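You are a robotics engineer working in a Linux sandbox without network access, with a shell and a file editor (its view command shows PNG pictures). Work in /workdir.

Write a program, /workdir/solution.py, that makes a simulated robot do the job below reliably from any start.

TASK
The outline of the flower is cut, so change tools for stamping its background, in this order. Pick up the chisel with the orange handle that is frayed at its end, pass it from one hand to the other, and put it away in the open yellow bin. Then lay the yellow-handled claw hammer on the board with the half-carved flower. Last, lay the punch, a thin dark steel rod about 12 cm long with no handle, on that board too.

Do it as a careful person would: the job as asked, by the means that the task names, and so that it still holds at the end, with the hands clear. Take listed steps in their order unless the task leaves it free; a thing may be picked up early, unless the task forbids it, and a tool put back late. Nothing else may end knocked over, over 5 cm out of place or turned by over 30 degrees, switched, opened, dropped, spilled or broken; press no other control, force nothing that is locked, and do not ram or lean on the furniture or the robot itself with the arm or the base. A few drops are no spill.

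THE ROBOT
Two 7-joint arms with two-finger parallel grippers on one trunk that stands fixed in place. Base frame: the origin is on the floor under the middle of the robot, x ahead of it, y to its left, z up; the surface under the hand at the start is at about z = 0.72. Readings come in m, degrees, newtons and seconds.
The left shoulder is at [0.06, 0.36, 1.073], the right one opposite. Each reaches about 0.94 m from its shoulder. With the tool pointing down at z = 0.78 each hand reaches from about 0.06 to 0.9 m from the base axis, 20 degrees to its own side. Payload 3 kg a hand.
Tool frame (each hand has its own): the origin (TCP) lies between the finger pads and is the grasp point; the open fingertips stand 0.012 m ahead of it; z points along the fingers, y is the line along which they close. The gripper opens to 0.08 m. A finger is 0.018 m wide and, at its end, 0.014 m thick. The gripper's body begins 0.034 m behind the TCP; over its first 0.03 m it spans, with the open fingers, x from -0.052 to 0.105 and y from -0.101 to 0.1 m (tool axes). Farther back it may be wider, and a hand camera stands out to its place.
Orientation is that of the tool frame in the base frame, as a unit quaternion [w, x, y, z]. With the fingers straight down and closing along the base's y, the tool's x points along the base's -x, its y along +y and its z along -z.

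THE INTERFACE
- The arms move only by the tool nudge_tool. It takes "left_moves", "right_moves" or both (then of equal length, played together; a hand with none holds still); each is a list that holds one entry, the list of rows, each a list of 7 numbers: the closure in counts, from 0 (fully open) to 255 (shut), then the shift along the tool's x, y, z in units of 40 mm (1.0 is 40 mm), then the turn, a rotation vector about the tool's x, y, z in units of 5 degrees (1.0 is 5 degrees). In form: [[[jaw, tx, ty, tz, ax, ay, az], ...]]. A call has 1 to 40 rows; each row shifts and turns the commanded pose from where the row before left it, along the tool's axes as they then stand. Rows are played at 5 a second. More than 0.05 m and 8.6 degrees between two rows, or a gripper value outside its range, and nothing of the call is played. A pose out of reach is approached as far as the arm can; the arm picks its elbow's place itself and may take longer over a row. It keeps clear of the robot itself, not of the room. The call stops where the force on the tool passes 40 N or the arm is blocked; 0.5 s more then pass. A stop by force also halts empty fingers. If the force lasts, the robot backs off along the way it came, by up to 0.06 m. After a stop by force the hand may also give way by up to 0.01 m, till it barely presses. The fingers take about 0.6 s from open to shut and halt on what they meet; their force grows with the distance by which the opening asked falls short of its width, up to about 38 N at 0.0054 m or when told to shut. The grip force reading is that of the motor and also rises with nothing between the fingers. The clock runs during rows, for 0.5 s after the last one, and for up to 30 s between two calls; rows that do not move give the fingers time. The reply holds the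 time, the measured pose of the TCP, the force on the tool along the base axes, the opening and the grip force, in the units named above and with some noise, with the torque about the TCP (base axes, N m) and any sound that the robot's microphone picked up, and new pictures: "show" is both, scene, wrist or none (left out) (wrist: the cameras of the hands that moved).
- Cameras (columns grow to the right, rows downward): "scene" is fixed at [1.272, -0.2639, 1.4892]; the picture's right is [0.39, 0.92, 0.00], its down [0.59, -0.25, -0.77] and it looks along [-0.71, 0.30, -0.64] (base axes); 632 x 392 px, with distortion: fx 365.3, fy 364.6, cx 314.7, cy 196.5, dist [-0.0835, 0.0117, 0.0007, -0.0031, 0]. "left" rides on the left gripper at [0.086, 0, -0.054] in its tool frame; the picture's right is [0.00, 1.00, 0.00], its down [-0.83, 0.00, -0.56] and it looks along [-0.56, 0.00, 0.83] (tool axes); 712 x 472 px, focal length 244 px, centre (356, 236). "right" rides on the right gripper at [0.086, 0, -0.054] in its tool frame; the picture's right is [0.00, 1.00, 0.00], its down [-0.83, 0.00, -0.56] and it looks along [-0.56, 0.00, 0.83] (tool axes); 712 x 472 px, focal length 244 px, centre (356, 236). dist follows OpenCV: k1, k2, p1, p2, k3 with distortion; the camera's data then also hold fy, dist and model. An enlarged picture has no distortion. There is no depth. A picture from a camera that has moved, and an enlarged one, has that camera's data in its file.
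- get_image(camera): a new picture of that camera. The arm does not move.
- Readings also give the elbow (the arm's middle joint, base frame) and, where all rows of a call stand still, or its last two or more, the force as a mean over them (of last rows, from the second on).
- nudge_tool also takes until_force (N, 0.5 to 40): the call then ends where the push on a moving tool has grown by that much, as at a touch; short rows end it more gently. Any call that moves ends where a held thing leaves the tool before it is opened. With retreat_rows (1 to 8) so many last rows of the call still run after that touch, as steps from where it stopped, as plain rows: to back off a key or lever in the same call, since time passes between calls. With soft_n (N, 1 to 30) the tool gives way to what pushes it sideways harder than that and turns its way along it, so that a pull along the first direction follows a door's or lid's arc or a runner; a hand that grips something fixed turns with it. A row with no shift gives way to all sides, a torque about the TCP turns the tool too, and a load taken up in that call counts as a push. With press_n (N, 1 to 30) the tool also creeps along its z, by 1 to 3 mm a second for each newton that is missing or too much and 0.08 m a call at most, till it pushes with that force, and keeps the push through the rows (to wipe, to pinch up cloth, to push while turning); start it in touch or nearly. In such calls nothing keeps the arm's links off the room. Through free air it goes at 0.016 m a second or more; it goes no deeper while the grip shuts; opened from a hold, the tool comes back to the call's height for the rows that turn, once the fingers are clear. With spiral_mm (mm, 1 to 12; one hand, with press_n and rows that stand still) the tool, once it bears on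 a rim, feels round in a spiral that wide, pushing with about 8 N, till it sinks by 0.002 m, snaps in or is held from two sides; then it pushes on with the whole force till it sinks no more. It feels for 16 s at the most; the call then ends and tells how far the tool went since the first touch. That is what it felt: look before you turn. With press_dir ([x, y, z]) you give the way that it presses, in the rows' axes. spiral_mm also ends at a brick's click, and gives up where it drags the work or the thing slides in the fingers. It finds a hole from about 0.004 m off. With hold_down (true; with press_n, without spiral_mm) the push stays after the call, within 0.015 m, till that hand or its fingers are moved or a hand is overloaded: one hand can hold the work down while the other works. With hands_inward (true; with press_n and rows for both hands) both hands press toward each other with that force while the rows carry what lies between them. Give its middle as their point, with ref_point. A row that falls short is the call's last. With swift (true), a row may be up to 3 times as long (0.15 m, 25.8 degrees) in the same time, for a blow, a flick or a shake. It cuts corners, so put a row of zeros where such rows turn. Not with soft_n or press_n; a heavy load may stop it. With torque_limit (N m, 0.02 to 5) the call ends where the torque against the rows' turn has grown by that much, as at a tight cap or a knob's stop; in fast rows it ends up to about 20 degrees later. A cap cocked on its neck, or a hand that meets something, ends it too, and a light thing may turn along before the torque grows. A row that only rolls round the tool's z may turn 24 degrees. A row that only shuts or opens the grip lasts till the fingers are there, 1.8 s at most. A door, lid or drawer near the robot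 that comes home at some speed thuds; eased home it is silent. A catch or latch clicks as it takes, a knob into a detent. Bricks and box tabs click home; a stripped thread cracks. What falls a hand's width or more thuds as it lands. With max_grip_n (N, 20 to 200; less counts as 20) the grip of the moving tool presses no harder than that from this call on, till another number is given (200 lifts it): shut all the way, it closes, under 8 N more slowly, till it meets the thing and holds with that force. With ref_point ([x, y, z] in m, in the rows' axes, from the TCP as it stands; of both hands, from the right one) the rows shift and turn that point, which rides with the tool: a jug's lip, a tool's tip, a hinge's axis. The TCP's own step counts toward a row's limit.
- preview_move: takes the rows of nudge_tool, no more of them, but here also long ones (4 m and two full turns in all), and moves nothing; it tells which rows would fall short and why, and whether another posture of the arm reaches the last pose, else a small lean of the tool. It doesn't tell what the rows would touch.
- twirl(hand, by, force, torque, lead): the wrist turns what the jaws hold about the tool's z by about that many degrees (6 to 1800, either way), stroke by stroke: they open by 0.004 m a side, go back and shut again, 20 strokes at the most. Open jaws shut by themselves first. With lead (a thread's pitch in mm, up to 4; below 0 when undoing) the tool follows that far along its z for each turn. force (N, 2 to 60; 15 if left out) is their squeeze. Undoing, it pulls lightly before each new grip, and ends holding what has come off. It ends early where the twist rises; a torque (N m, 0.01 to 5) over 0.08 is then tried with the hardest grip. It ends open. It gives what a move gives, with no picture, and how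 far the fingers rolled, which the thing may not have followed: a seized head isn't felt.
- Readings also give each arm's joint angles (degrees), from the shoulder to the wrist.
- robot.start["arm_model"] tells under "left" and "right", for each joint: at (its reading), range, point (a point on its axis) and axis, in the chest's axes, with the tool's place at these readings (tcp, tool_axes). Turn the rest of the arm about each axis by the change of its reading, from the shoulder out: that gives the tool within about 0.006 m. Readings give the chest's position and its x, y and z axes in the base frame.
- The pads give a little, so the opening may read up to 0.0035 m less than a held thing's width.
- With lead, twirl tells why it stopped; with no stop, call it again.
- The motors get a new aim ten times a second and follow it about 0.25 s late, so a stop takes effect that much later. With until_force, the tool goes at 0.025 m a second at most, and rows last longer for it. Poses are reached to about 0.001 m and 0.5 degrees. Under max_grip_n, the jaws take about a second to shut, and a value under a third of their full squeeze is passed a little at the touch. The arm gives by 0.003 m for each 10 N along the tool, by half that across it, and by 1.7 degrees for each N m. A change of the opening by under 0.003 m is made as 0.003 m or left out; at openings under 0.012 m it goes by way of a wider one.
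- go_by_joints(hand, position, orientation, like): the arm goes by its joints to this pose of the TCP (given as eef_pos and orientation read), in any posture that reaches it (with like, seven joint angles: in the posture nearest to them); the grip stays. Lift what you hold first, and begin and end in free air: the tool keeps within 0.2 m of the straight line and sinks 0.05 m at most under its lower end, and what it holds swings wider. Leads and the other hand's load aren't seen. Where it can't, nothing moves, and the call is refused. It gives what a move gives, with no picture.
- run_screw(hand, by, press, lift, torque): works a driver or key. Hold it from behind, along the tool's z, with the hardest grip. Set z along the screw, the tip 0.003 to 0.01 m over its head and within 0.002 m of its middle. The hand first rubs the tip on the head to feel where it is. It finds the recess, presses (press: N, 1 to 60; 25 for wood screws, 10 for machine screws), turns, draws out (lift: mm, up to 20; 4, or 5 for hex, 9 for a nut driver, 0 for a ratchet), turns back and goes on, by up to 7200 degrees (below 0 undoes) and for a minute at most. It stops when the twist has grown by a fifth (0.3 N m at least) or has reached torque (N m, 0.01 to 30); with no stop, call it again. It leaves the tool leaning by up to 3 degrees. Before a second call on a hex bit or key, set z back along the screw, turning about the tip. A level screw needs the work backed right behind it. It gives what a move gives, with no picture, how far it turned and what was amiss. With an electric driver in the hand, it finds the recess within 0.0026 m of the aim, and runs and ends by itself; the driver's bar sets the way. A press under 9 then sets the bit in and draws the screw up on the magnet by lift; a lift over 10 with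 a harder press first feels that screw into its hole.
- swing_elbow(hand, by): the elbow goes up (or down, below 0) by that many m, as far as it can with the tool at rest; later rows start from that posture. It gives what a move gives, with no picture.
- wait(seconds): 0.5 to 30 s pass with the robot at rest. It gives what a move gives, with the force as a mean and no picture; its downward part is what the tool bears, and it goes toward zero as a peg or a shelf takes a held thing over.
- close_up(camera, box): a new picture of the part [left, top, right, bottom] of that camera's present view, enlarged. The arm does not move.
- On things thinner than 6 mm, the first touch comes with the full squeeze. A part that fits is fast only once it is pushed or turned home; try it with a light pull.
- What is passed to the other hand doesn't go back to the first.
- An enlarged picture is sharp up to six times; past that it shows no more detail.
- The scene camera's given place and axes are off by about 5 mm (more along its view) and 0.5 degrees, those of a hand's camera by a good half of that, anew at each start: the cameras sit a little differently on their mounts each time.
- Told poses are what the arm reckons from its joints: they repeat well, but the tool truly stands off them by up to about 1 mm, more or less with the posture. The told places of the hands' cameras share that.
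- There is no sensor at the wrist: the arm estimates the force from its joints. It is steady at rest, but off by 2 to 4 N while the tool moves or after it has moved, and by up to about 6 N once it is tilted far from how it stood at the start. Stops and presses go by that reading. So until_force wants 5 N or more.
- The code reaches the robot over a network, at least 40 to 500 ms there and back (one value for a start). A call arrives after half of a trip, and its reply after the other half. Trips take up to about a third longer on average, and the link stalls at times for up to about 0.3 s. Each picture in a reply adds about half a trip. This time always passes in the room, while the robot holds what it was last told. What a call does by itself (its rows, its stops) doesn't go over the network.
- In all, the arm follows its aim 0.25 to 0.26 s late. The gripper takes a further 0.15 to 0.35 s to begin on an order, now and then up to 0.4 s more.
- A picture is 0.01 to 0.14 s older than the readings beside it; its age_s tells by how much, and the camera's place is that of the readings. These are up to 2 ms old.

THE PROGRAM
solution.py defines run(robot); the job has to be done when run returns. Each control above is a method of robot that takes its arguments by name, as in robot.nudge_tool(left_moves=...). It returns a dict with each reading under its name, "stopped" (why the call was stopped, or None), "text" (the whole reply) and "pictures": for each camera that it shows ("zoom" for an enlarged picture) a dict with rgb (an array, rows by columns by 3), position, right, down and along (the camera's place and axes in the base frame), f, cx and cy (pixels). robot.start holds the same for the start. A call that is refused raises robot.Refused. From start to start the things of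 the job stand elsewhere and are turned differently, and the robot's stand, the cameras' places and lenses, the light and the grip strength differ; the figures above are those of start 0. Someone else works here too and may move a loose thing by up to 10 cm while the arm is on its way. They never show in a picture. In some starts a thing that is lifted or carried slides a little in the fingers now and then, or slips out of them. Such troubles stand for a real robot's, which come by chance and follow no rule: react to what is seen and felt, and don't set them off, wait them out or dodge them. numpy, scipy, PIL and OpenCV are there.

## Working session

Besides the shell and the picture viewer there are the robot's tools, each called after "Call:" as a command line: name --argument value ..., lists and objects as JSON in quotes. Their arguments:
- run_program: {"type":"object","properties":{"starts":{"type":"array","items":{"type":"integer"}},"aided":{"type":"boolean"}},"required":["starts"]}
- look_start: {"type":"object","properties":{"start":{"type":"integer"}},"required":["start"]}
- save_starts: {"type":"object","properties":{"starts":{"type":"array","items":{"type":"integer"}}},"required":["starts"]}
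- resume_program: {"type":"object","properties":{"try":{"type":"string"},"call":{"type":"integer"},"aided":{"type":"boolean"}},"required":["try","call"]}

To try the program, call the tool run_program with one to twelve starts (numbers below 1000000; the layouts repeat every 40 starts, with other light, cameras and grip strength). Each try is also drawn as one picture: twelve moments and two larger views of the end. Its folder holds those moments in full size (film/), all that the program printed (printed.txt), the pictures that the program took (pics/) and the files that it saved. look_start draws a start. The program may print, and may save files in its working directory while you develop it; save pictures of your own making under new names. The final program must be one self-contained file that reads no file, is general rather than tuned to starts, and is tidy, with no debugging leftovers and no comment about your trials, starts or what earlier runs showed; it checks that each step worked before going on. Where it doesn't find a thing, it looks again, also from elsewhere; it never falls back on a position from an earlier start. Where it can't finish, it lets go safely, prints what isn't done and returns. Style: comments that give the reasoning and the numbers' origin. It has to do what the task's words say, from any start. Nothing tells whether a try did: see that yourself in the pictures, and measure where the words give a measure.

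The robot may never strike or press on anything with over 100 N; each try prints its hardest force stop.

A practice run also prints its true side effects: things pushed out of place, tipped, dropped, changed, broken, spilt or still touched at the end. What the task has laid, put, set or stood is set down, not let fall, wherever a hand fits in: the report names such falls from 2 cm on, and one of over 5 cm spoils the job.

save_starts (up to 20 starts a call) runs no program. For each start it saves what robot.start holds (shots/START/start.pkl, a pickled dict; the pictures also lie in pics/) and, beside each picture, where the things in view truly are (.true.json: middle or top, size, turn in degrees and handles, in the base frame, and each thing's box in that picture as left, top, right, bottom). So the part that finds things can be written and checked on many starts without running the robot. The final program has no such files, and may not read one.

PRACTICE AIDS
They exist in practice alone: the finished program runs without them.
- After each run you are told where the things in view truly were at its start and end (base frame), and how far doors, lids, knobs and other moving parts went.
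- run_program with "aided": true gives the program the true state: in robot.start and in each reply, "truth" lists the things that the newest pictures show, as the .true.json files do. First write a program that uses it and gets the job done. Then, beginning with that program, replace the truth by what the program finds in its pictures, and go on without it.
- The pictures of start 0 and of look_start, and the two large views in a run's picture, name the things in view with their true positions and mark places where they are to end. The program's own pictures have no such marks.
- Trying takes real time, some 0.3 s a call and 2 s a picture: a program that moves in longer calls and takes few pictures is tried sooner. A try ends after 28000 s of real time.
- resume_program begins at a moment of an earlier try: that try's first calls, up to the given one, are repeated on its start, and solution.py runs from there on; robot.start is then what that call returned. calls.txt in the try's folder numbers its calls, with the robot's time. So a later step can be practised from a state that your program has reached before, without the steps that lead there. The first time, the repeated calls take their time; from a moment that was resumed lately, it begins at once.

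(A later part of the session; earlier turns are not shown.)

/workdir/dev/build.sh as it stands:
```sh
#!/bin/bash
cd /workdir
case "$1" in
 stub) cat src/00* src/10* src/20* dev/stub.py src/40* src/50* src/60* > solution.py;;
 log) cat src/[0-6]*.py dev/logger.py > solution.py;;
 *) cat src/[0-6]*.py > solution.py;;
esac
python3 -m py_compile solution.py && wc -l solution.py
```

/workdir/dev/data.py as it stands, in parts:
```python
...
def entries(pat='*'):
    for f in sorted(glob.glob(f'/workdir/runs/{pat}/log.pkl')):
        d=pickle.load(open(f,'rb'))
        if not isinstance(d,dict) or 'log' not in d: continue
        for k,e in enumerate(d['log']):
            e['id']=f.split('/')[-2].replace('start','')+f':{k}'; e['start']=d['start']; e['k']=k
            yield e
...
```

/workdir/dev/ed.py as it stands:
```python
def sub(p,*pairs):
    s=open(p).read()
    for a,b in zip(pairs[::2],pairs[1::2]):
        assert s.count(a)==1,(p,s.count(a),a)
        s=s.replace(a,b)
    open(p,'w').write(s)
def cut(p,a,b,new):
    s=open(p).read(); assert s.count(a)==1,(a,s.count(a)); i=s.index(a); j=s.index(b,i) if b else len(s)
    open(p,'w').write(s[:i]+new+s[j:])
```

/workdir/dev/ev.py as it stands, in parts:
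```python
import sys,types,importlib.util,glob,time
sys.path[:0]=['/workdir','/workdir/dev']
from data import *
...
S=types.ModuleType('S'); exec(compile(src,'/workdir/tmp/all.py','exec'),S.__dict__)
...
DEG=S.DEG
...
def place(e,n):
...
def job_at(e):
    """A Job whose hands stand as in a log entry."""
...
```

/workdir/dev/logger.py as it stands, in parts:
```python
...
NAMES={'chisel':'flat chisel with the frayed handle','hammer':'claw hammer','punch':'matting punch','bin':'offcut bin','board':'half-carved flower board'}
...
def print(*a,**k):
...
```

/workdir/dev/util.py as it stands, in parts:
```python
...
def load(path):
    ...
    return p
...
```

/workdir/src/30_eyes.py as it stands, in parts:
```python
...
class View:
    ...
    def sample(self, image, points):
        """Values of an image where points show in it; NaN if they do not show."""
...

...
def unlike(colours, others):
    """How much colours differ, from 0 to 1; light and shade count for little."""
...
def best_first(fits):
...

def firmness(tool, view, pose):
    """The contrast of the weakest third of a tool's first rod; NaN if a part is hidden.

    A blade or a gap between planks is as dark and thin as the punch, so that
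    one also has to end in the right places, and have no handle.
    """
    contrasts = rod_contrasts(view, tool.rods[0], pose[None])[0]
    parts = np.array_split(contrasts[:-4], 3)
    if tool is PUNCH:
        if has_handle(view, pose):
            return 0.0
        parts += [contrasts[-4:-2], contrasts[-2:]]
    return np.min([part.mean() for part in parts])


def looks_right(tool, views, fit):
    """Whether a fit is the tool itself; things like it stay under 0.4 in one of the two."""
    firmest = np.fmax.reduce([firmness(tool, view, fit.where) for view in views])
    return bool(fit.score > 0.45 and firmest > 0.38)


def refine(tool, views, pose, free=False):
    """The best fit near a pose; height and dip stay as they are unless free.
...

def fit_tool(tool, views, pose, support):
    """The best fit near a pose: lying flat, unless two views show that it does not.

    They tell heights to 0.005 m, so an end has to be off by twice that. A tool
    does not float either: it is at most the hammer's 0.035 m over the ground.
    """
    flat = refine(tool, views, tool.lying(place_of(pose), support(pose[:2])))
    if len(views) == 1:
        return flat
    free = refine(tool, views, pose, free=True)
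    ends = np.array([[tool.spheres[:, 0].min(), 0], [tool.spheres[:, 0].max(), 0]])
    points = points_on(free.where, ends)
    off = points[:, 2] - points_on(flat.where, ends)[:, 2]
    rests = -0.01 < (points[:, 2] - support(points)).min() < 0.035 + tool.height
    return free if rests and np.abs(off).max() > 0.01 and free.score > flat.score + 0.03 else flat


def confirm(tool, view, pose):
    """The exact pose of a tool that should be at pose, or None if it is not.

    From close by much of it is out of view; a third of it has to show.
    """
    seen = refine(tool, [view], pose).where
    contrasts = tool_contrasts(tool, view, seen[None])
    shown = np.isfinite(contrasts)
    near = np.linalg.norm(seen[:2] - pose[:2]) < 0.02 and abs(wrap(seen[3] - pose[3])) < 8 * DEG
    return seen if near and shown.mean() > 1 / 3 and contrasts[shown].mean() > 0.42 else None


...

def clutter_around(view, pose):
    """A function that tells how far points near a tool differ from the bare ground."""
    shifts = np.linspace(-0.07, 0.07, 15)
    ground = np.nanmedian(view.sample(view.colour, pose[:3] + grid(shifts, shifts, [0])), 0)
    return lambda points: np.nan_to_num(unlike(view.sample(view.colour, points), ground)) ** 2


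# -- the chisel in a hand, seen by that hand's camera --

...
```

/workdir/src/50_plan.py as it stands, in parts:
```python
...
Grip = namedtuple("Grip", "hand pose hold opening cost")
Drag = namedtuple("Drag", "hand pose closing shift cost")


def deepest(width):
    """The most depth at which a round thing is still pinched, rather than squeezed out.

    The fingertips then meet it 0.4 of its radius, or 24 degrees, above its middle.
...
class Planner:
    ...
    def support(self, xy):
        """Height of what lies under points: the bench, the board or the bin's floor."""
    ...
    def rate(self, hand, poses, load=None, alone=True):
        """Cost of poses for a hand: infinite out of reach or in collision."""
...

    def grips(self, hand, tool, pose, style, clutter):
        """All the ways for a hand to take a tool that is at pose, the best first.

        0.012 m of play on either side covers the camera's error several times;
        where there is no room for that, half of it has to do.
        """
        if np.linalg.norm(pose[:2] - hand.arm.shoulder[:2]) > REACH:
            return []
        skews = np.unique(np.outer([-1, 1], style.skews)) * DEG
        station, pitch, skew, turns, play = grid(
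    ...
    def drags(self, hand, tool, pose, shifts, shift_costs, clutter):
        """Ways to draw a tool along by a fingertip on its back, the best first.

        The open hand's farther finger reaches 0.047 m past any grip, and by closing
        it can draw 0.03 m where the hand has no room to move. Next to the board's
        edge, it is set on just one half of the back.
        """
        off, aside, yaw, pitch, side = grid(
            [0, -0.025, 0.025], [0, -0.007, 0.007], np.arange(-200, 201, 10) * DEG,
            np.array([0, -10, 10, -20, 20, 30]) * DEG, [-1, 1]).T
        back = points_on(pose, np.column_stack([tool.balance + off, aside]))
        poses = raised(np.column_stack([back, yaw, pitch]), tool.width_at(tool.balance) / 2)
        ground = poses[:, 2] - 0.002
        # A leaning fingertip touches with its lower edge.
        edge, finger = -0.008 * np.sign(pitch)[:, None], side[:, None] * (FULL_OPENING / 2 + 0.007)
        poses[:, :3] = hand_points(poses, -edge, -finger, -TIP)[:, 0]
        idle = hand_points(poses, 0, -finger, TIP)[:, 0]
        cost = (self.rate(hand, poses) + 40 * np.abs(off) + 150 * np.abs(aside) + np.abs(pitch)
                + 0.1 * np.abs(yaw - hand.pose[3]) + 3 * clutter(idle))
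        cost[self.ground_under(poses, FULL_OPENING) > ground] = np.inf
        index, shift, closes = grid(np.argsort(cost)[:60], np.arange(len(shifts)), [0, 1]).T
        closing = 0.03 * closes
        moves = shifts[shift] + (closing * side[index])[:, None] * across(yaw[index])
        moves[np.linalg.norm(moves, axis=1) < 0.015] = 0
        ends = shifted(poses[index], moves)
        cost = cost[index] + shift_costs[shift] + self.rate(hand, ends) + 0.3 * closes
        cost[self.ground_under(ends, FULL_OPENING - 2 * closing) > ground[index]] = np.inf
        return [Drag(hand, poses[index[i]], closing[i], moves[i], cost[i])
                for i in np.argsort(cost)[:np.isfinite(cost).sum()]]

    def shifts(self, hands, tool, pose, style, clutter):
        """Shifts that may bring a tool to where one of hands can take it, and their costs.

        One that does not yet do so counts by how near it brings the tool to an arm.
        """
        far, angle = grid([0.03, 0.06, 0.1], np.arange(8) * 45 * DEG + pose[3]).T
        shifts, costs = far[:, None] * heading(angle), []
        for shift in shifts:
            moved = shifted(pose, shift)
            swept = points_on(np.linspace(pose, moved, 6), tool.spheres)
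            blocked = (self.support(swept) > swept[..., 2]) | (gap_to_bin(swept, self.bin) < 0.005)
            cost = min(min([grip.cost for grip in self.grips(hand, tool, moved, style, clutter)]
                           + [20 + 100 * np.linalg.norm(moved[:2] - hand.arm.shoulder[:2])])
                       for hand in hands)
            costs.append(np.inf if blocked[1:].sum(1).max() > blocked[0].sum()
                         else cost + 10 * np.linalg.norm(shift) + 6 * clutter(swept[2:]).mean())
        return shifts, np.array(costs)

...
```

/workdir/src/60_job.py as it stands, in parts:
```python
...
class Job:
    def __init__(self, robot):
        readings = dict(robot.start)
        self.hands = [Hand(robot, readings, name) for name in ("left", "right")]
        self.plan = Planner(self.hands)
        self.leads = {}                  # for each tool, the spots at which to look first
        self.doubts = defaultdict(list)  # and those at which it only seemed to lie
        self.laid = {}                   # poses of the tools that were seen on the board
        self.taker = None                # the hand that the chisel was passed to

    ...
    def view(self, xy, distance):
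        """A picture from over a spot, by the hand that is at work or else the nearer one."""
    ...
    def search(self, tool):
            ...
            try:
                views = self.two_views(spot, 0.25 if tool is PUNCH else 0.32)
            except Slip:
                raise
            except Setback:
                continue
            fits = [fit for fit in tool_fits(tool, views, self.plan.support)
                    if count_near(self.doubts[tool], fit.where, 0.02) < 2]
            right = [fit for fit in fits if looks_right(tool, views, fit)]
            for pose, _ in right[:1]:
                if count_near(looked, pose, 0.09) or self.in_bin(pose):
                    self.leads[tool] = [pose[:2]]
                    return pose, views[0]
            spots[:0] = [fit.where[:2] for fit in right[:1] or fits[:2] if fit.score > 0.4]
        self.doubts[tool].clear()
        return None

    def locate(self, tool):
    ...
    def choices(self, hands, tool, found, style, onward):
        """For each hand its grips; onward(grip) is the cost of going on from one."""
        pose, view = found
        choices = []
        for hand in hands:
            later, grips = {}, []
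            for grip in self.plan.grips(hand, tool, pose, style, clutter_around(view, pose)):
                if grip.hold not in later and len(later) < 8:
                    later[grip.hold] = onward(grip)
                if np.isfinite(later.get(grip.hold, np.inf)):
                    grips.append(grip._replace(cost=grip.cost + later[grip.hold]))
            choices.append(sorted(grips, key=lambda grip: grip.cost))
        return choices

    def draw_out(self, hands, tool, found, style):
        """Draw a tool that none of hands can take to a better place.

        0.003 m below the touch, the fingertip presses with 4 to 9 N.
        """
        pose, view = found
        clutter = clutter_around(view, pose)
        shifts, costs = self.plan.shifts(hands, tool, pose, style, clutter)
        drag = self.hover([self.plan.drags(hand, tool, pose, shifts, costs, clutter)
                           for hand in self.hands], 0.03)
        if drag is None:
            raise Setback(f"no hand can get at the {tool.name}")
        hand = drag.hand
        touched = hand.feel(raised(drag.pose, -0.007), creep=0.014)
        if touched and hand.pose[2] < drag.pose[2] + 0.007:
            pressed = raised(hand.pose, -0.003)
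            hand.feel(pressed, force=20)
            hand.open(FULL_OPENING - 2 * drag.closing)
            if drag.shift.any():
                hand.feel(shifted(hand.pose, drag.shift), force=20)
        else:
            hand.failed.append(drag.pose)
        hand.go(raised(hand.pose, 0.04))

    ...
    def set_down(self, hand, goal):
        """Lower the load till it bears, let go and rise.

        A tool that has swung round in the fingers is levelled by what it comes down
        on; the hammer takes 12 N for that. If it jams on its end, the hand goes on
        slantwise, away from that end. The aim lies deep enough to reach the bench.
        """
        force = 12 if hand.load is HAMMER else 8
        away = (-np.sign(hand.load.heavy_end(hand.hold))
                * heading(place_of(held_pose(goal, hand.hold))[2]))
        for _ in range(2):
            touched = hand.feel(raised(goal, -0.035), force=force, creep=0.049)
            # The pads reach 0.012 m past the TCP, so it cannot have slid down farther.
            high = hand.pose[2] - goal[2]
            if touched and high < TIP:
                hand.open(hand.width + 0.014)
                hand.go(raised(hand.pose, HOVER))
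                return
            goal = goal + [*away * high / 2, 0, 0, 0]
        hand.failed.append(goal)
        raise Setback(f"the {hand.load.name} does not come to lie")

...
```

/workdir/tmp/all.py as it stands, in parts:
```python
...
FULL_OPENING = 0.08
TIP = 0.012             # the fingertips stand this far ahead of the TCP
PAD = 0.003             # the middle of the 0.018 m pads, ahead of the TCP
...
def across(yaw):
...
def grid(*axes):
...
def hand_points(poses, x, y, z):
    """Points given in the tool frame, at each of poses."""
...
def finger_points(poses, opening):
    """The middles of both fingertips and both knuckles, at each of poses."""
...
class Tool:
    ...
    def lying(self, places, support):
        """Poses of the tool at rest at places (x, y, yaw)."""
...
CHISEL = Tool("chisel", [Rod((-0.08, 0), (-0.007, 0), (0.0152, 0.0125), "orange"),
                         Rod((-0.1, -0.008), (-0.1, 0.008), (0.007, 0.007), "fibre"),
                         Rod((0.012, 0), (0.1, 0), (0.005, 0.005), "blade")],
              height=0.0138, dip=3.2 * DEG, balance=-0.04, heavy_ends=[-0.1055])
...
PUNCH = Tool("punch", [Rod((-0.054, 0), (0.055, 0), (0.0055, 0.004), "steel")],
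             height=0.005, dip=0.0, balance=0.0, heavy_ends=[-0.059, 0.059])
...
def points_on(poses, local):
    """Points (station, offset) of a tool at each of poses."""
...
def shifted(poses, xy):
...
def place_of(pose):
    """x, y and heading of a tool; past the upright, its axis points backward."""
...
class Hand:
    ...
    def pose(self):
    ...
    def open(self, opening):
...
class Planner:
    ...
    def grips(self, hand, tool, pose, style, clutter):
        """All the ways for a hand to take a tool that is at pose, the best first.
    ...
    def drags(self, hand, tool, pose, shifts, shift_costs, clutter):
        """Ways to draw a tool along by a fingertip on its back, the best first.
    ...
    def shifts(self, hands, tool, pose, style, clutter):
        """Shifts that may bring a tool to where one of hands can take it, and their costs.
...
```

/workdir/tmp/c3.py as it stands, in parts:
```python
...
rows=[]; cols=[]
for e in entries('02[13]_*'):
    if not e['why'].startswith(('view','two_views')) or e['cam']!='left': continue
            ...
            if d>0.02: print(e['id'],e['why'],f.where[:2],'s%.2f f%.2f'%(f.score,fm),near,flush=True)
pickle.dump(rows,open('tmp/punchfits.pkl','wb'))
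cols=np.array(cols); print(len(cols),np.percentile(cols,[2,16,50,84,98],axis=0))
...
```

```bash
cd /workdir; cp -r src tmp/src_v3; cat > tmp/e1.py <<'E'
import sys; sys.path.insert(0,'/workdir/dev')
from ed import *
sub('src/30_eyes.py',
'''def firmness(tool, view, pose):''',
'''def on_an_edge(view, pose):
    """Whether the ground differs between the punch's sides: then it may be just that edge."""
    sides = (points_on(pose, grid(np.linspace(-0.05, 0.05, 11), [side])) for side in (-0.015, 0.015))
    return np.nan_to_num(unlike(*(view.sample(view.colour, side) for side in sides))).mean() > 0.5


def firmness(tool, view, pose):''',
'''def looks_right(tool, views, fit):
    """Whether a fit is the tool itself; things like it stay under 0.4 in one of the two."""
''',
'''def looks_right(tool, views, fit, wary=True):
    """Whether a fit is the tool itself; things like it stay under 0.4 in one of the two."""
    if wary and tool is PUNCH and any(on_an_edge(view, fit.where) for view in views):
        return False
''')
cut('src/30_eyes.py','def fit_tool(tool','def confirm(',
'''def fit_tool(tool, views, pose, support):
    """The best fit near a pose: lying flat, unless two views show that it does not.

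    With its height and dip free, a flat tool fits up to 0.06 better as well. A
    tool does not float either: it is at most the hammer's 0.035 m over the ground.
    """
    def flat_near(pose):
        return refine(tool, views, tool.lying(place_of(pose), support(pose[:2])))
    if len(views) == 1:
        return flat_near(pose)
    free = refine(tool, views, pose, free=True)
    flat = best_first([flat_near(pose), flat_near(free.where)])[0]
    points = points_on(free.where, tool.spheres)
    rests = -0.01 < (points[:, 2] - support(points)).min() < 0.035 + tool.height
    return free if rests and free.score > flat.score + 0.08 else flat


''')
cut('src/30_eyes.py','def clutter_around(','# -- the chisel in a hand',
'''def clutter_around(view, tool, pose):
    """A function that tells, from 0 to 1, whether other things lie at points near a tool.

    The bare ground's colour is the median over 0.18 m, which also follows a cloth.
    What differs from it is averaged over a fingertip, so that grain and chips fade.
    """
    step, count = 0.003, 200
    corner = pose[:2] - step * count / 2
    spots = corner + step * grid(np.arange(count), np.arange(count))
    colours = view.sample(view.colour, np.column_stack([spots, np.full(len(spots), pose[2])]))
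    colours = np.where(np.isnan(colours), np.nanmedian(colours, 0), colours).reshape(count, count, 3)
    # OpenCV takes medians that wide only of bytes.
    ground = cv2.medianBlur(np.clip(35 * (colours + 1), 0, 255).astype(np.uint8), 61) / 35 - 1
    differs = unlike(colours, ground) ** 2
    for (x, y, _), radius in zip(points_on(pose, tool.spheres), tool.spheres[:, 2]):
        differs.flat[np.hypot(*(spots - [x, y]).T) < radius + 0.006] = 0
    clutter = np.clip(2 * cv2.blur(differs, (7, 7)) - 0.5, 0, 1)

    def at(points):
        cells = np.clip(np.round((points[..., :2] - corner) / step), 0, count - 1).astype(int)
        return clutter[cells[..., 0], cells[..., 1]]
    return at


''')
sub('src/50_plan.py',
'''        idle = hand_points(poses, 0, -finger, TIP)[:, 0]
        cost = (self.rate(hand, poses) + 40 * np.abs(off) + 150 * np.abs(aside) + np.abs(pitch)
                + 0.1 * np.abs(yaw - hand.pose[3]) + 3 * clutter(idle))
''',
'''        cost = (self.rate(hand, poses) + 40 * np.abs(off) + 150 * np.abs(aside) + np.abs(pitch)
                + 0.1 * np.abs(yaw - hand.pose[3]))
        tips = finger_points(poses, FULL_OPENING)[:, :2]
''',
'''        index, shift, closes = grid(np.argsort(cost)[:60], np.arange(len(shifts)), [0, 1]).T
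''',
'''        best = np.argsort(cost + SWEEPING * clutter(tips).max(1))[:100]
        index, shift, closes = grid(best, np.arange(len(shifts)), [0, 1]).T
''',
'''        cost = cost[index] + shift_costs[shift] + self.rate(hand, ends) + 0.3 * closes
''',
'''        closed, moved = (finger_points(at, FULL_OPENING - 2 * closing)[:, :2]
                         for at in (poses[index], ends))
        swept = np.vstack([np.linspace(tips[index], closed, 4), np.linspace(closed, moved, 12)])
        cost = (cost[index] + shift_costs[shift] + self.rate(hand, ends) + 0.3 * closes
                + SWEEPING * clutter(swept).max((0, 2)))
''',
'''            swept = points_on(np.linspace(pose, moved, 6), tool.spheres)
''','''            swept = points_on(np.linspace(pose, moved, 11), tool.spheres)
''',
'''else cost + 10 * np.linalg.norm(shift) + 6 * clutter(swept[2:]).mean())''',
'''else cost + 30 * np.linalg.norm(shift) + SWEEPING * clutter(swept).max())''',
'''Drag = namedtuple("Drag", "hand pose closing shift cost")
''','''Drag = namedtuple("Drag", "hand pose closing shift cost")

# The cost of sweeping other things along: more than that of a drag that only brings
# the tool nearer and has to be followed by another.
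SWEEPING = 150
''')
sub('src/60_job.py',
'clutter_around(view, pose)):\n','clutter):\n',
'''        pose, view = found
        choices = []
''','''        pose, view = found
        clutter, choices = clutter_around(view, tool, pose), []
''',
'clutter = clutter_around(view, pose)','clutter = clutter_around(view, tool, pose)',
'clutter_around(view, pose))\n','clutter_around(view, CHISEL, pose))\n',
'''            # The pads reach 0.012 m past the TCP, so it cannot have slid down farther.
            high = hand.pose[2] - goal[2]
            if touched and high < TIP:
''','''            # It may have slid down in the fingers, but no farther than to their tips.
            high = hand.pose[2] - goal[2]
            if touched and high < TIP - PAD + hand.width / 2:
''',
'''if looks_right(tool, views, fit)]''','''if looks_right(tool, views, fit, tool not in self.lost)]''',
'''        self.doubts[tool].clear()
''','''        self.doubts[tool].clear()
        self.lost.add(tool)
''',
'''        self.laid = {} ''','''        self.lost = set()                # tools that a whole search has not turned up
        self.laid = {} ''')
E
python3 tmp/e1.py; cat > tmp/c4.py <<'E'
import sys; sys.path.insert(0,'/workdir/dev')
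from ev import *
import pickle
rows=pickle.load(open('tmp/punchfits.pkl','rb')); by={}
for r in rows: by.setdefault(r[0],[]).append(r)
def edge(view,pose):
    sides = (S.points_on(pose, S.grid(np.linspace(-0.05, 0.05, 11), [side])) for side in (-0.015, 0.015))
    return np.nan_to_num(S.unlike(*(view.sample(view.colour, side) for side in sides))).mean()
T=[]
for e in entries('02[13]_*'):
    if e['id'] in by:
        v=view(e)
        for r in by[e['id']]:
            if r[4]>0.02: print(r[0],r[1][:2],'s%.2f f%.2f e%.2f'%(r[2],r[3],edge(v,r[1])),r[5])
            else: T.append((edge(v,r[1]),r[0],r[1][:2].round(2).tolist()))
print(sorted(T)[::-1][:14]); print(np.percentile([t[0] for t in T],[50,90]))
E
python3 tmp/c4.py
```

```text
021_101:1 [0.98 0.13] s0.46 f0.33 e1.00 matting punch
021_101:1 [0.98 0.13] s0.44 f0.34 e1.00 matting punch
021_64:0 [0.33 0.37] s0.48 f0.38 e0.48 wood chip
021_65:1 [0.97 0.16] s0.50 f0.45 e1.00 claw hammer
021_67:18 [0.83 0.17] s0.46 f0.36 e1.00 matting punch
021_68:1 [0.71 0.18] s0.49 f0.41 e1.00 matting punch
021_69:0 [0.53 0.13] s0.44 f0.31 e1.00 offcut bin
021_70:1 [0.87 0.06] s0.57 f0.47 e1.00 claw hammer
021_70:1 [0.87 0.07] s0.53 f0.45 e1.00 claw hammer
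021_70:16 [0.54 0.13] s0.54 f0.44 e1.00 offcut bin
023_107:0 [0.33 0.35] s0.42 f0.31 e0.40 wood chip
023_107:1 [0.9  0.17] s0.50 f0.41 e1.00 matting punch
023_107:1 [0.9  0.17] s0.49 f0.42 e1.00 matting punch
023_107:14 [0.82 0.17] s0.46 f0.32 e1.00 matting punch
023_107:21 [0.91 0.55] s0.45 f0.35 e0.98 diamond honing plate
023_107:21 [0.91 0.55] s0.45 f0.37 e0.98 diamond honing plate
023_45:0 [0.6  0.19] s0.47 f0.37 e1.00 offcut bin
023_45:0 [0.59 0.19] s0.45 f0.37 e1.00 offcut bin
023_45:1 [ 0.97 -0.01] s0.48 f0.38 e1.00 claw hammer
023_45:1 [ 0.97 -0.01] s0.46 f0.37 e1.00 claw hammer
023_51:18 [1.02 0.06] s0.51 f0.42 e1.00 matting punch
023_51:19 [0.86 0.49] s0.52 f0.37 e0.83 diamond honing plate
023_57:0 [ 0.57 -0.23] s0.78 f0.52 e0.41 flat chisel with the frayed handle
023_57:0 [0.7 0.6] s0.54 f0.47 e0.76 narrow chisel
023_57:22 [0.73 0.22] s0.44 f0.33 e1.00 matting punch
023_57:22 [0.73 0.22] s0.44 f0.34 e1.00 matting punch
023_57:25 [0.87 0.16] s0.47 f0.36 e1.00 matting punch
023_58:0 [0.31 0.35] s0.45 f0.34 e0.44 wood chip
023_58:0 [0.31 0.35] s0.45 f0.31 e0.44 wood chip
023_58:13 [0.83 0.17] s0.44 f0.35 e1.00 matting punch
023_58:13 [1.02 0.11] s0.44 f0.38 e0.96 claw hammer
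023_58:23 [1.02 0.09] s0.45 f0.38 e1.00 matting punch
023_59:0 [0.31 0.34] s0.50 f0.38 e0.43 wood chip
023_59:0 [0.31 0.35] s0.50 f0.33 e0.41 wood chip
023_59:19 [0.86 0.54] s0.46 f0.34 e0.64 diamond honing plate
023_59:19 [0.78 0.54] s0.44 f0.31 e0.66 diamond honing plate
023_59:20 [0.86 0.54] s0.66 f0.60 e0.65 diamond honing plate
023_59:20 [0.86 0.54] s0.66 f0.60 e0.65 diamond honing plate
023_59:20 [0.78 0.54] s0.66 f0.51 e0.63 diamond honing plate
023_59:23 [0.86 0.54] s0.61 f0.47 e0.65 diamond honing plate
023_59:23 [0.81 0.54] s0.56 f0.37 e0.56 diamond honing plate
023_59:23 [0.86 0.54] s0.56 f0.47 e0.63 diamond honing plate
023_59:23 [0.8  0.54] s0.56 f0.49 e0.58 diamond honing plate
023_61:1 [0.82 0.12] s0.45 f0.31 e1.00 matting punch
023_62:0 [0.5  0.14] s0.49 f0.39 e1.00 offcut bin
023_62:0 [0.5  0.14] s0.49 f0.38 e1.00 offcut bin
023_67:32 [0.86 0.55] s0.52 f0.30 e0.96 diamond honing plate
[(np.float64(0.47894327458622743), '023_57:1', [0.81, 0.25]), (np.float64(0.478425430987977), '023_57:21', [0.81, 0.25]), (np.float64(0.4601805823568545), '023_57:0', [0.81, 0.25]), (np.float64(0.45046978722934483), '023_57:21', [0.81, 0.25]), (np.float64(0.44876544235899823), '023_57:21', [0.81, 0.25]), (np.float64(0.448405771761963), '023_57:1', [0.81, 0.25]), (np.float64(0.3949730385503727), '023_59:24', [0.76, 0.3]), (np.float64(0.37250273646435256), '023_59:24', [0.76, 0.3]), (np.float64(0.3374787508638638), '023_62:0', [0.84, 0.34]), (np.float64(0.33090216635305675), '023_57:25', [0.81, 0.25]), (np.float64(0.33090181181689293), '023_62:0', [0.84, 0.34]), (np.float64(0.3274287646000359), '023_57:25', [0.81, 0.25]), (np.float64(0.315100398415445), '021_76:11', [0.89, 0.24]), (np.float64(0.3087080690786872), '023_61:1', [0.89, 0.16])]
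[0.14 0.3 ]
```

```bash
cd /workdir; cat > tmp/e2.py <<'E'
import sys; sys.path.insert(0,'/workdir/dev')
from ed import *
cut('src/30_eyes.py','def on_an_edge(','def firmness(','''def on_an_edge(views, pose):
    """Whether the ground differs between the punch's sides: then it may be just that edge."""
    sides = points_on(pose, grid(np.linspace(-0.05, 0.05, 11), [-0.015, 0.015]))
    colours = np.vstack([view.sample(view.colour, sides) for view in views])
    return np.nan_to_num(unlike(colours[::2], colours[1::2])).mean() > 0.53


''')
sub('src/30_eyes.py','any(on_an_edge(view, fit.where) for view in views)','on_an_edge(views, fit.where)')
E
python3 tmp/e2.py; cat > tmp/c5.py <<'E'
import sys; sys.path.insert(0,'/workdir/dev')
from ev import *
for run,ks in (('023_start67',(26,28)),('023_start107',None)):
  E=list(entries(run))
  if ks is None: ks=[e['k'] for e in E if e['why'].startswith('view<two') and e['k']>17][:3]
  for k in ks:
    e=E[k]; v=view(e); job=job_at(E[k+1]); pose=S.PUNCH.lying(place(E[k+1],'punch'),S.TABLE)
    for step in range(3):
        cl=S.clutter_around(v,S.PUNCH,S.PUNCH.lying(place(E[k+1],'punch'),S.TABLE)); t=time.time()
        g=job.plan.grips(job.hands[0],S.PUNCH,pose,S.BY_SHANK,cl)
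        if g: print('  grip',pose,g[0].cost,g[0].pose); break
        sh,co=job.plan.shifts(job.hands,S.PUNCH,pose,S.BY_SHANK,cl)
        D=job.plan.drags(job.hands[0],S.PUNCH,pose,sh,co,cl)
        print(run,k,pose,'%.1fs'%(time.time()-t),[(s.round(2).tolist(),round(c)) for s,c in zip(sh,co) if c<60])
        d=D[0]; print('   ',d.pose[:3],d.pose[3:]/DEG,d.closing,d.shift,d.cost)
        side=np.sign((pose[:2]-d.pose[:2])@S.across(d.pose[3]))
        pose=S.shifted(pose,d.shift-d.closing*side*S.across(d.pose[3]))
E
python3 tmp/c5.py
cat > tmp/c6.py <<'E'
import sys; sys.path.insert(0,'/workdir/dev')
from ev import *
prev=None
for e in entries('023_*'):
    if e['why'].startswith('two_views'):
        vs=[view(prev),view(e)]; sup=support(e); 
        for tool in (S.CHISEL,S.HAMMER,S.PUNCH):
            if NAMES[tool.name] not in e['seen']: continue
            pl=place(e,tool.name)
            if np.linalg.norm(pl[:2]-vs[0].origin[:2])>0.17: continue
            t=e['truth'][NAMES[tool.name]]
            best=None
            for flip in (0,np.pi):
                p=tool.lying(pl+[0.002,0.002,flip],sup(pl[:2])); free=S.refine(tool,vs,p,free=True)
                flat=S.best_first([S.refine(tool,vs,p),S.refine(tool,vs,tool.lying(S.place_of(free.where),sup(pl[:2])))])[0]
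                if best is None or free.score>best[0].score: best=free,flat
            free,flat=best
            print(e['id'],tool.name,'z',t['centre'][2],'flat %.2f free %.2f gain %.3f'%(flat.score,free.score,free.score-flat.score),'z %.3f dip %.0f'%(free.where[2],free.where[4]/DEG))
    prev=e
E
python3 tmp/c6.py | sort -k10 -n | tail -14
```

```text
023_start67 26 [ 0.93  0.27  0.72 -1.76  0.  ] 10.5s [([-0.03, 0.01], 10), ([-0.03, 0.05], 10), ([-0.06, 0.01], 6), ([-0.1, 0.02], 4)]
    [0.89 0.21 0.74] [-50. -20.] 0.03 [0. 0.] 116.44148609579925
023_start67 26 [ 0.91  0.25  0.72 -1.76  0.  ] 11.4s [([-0.03, 0.05], 5), ([-0.06, 0.01], 6), ([-0.1, 0.02], 7)]
    [0.88 0.29 0.74] [-140.   10.] 0.03 [-0.01  0.03] 8.80227861063759
  grip [ 0.87  0.3   0.72 -1.76  0.  ] 3.1355401677423873 [ 0.87  0.3   0.74 -2.5   0.17]
023_start67 28 [ 0.91  0.25  0.72 -1.76  0.  ] 11.3s [([-0.03, 0.05], 5), ([-0.06, 0.01], 6), ([-0.1, 0.02], 7)]
    [0.88 0.29 0.74] [-140.   10.] 0.03 [-0.01  0.03] 9.64884170418603
  grip [ 0.88  0.3   0.72 -1.76  0.  ] 3.300746459401 [ 0.87  0.3   0.74 -2.5   0.17]
023_start107 19 [ 0.93  0.27  0.72 -1.76  0.  ] 10.8s [([-0.03, 0.01], 10), ([-0.03, 0.05], 9), ([-0.06, 0.01], 6), ([-0.1, 0.02], 4)]
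    [0.9  0.24 0.74] [-40. -20.] 0.03 [-0.01  0.03] 19.000517782998323
  grip [ 0.9   0.28  0.72 -1.76  0.  ] 8.693092065202334 [ 0.89  0.24  0.74 -0.82 -0.35]
023_start107 21 [ 0.91  0.25  0.72 -1.76  0.  ] 11.5s [([-0.02, 0.02], 8), ([-0.02, -0.02], 9), ([-0.03, 0.05], 5), ([-0.06, 0.01], 5), ([-0.1, 0.02], 6)]
    [0.88 0.29 0.74] [-140.   10.] 0.03 [-0.01  0.03] 9.429308664678368
  grip [ 0.88  0.3   0.72 -1.76  0.  ] 3.3668214983853906 [ 0.87  0.3   0.74 -2.5   0.17]
  grip [ 0.85  0.33  0.72 -1.78  0.  ] 1.0505598947421522 [ 0.86  0.35  0.74 -2.04  0.17]
023_61:5 chisel z 0.734 flat 0.76 free 0.79 gain 0.026 z 0.742 dip 2
023_67:27 punch z 0.725 flat 0.69 free 0.72 gain 0.028 z 0.730 dip 2
023_51:13 hammer z 0.734 flat 0.68 free 0.71 gain 0.030 z 0.727 dip 0
023_45:20 punch z 0.725 flat 0.61 free 0.64 gain 0.031 z 0.732 dip 3
023_62:25 punch z 0.725 flat 0.47 free 0.50 gain 0.034 z 0.734 dip 9
023_45:5 chisel z 0.734 flat 0.76 free 0.80 gain 0.035 z 0.732 dip 8
023_58:24 punch z 0.725 flat 0.79 free 0.83 gain 0.035 z 0.731 dip -3
023_67:21 hammer z 0.749 flat 0.59 free 0.63 gain 0.042 z 0.750 dip 5
023_107:5 chisel z 0.734 flat 0.75 free 0.79 gain 0.044 z 0.741 dip 4
023_57:12 chisel z 0.736 flat 0.62 free 0.67 gain 0.045 z 0.737 dip 10
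023_76:12 chisel z 0.737 flat 0.63 free 0.68 gain 0.051 z 0.741 dip 8
023_57:5 chisel z 0.734 flat 0.75 free 0.81 gain 0.053 z 0.741 dip 4
023_59:12 chisel z 0.736 flat 0.45 free 0.51 gain 0.054 z 0.743 dip 11
023_61:11 chisel z 0.736 flat 0.63 free 0.69 gain 0.060 z 0.739 dip 12
```

```bash
cd /workdir; dev/build.sh log
```

```text
1816 solution.py
```

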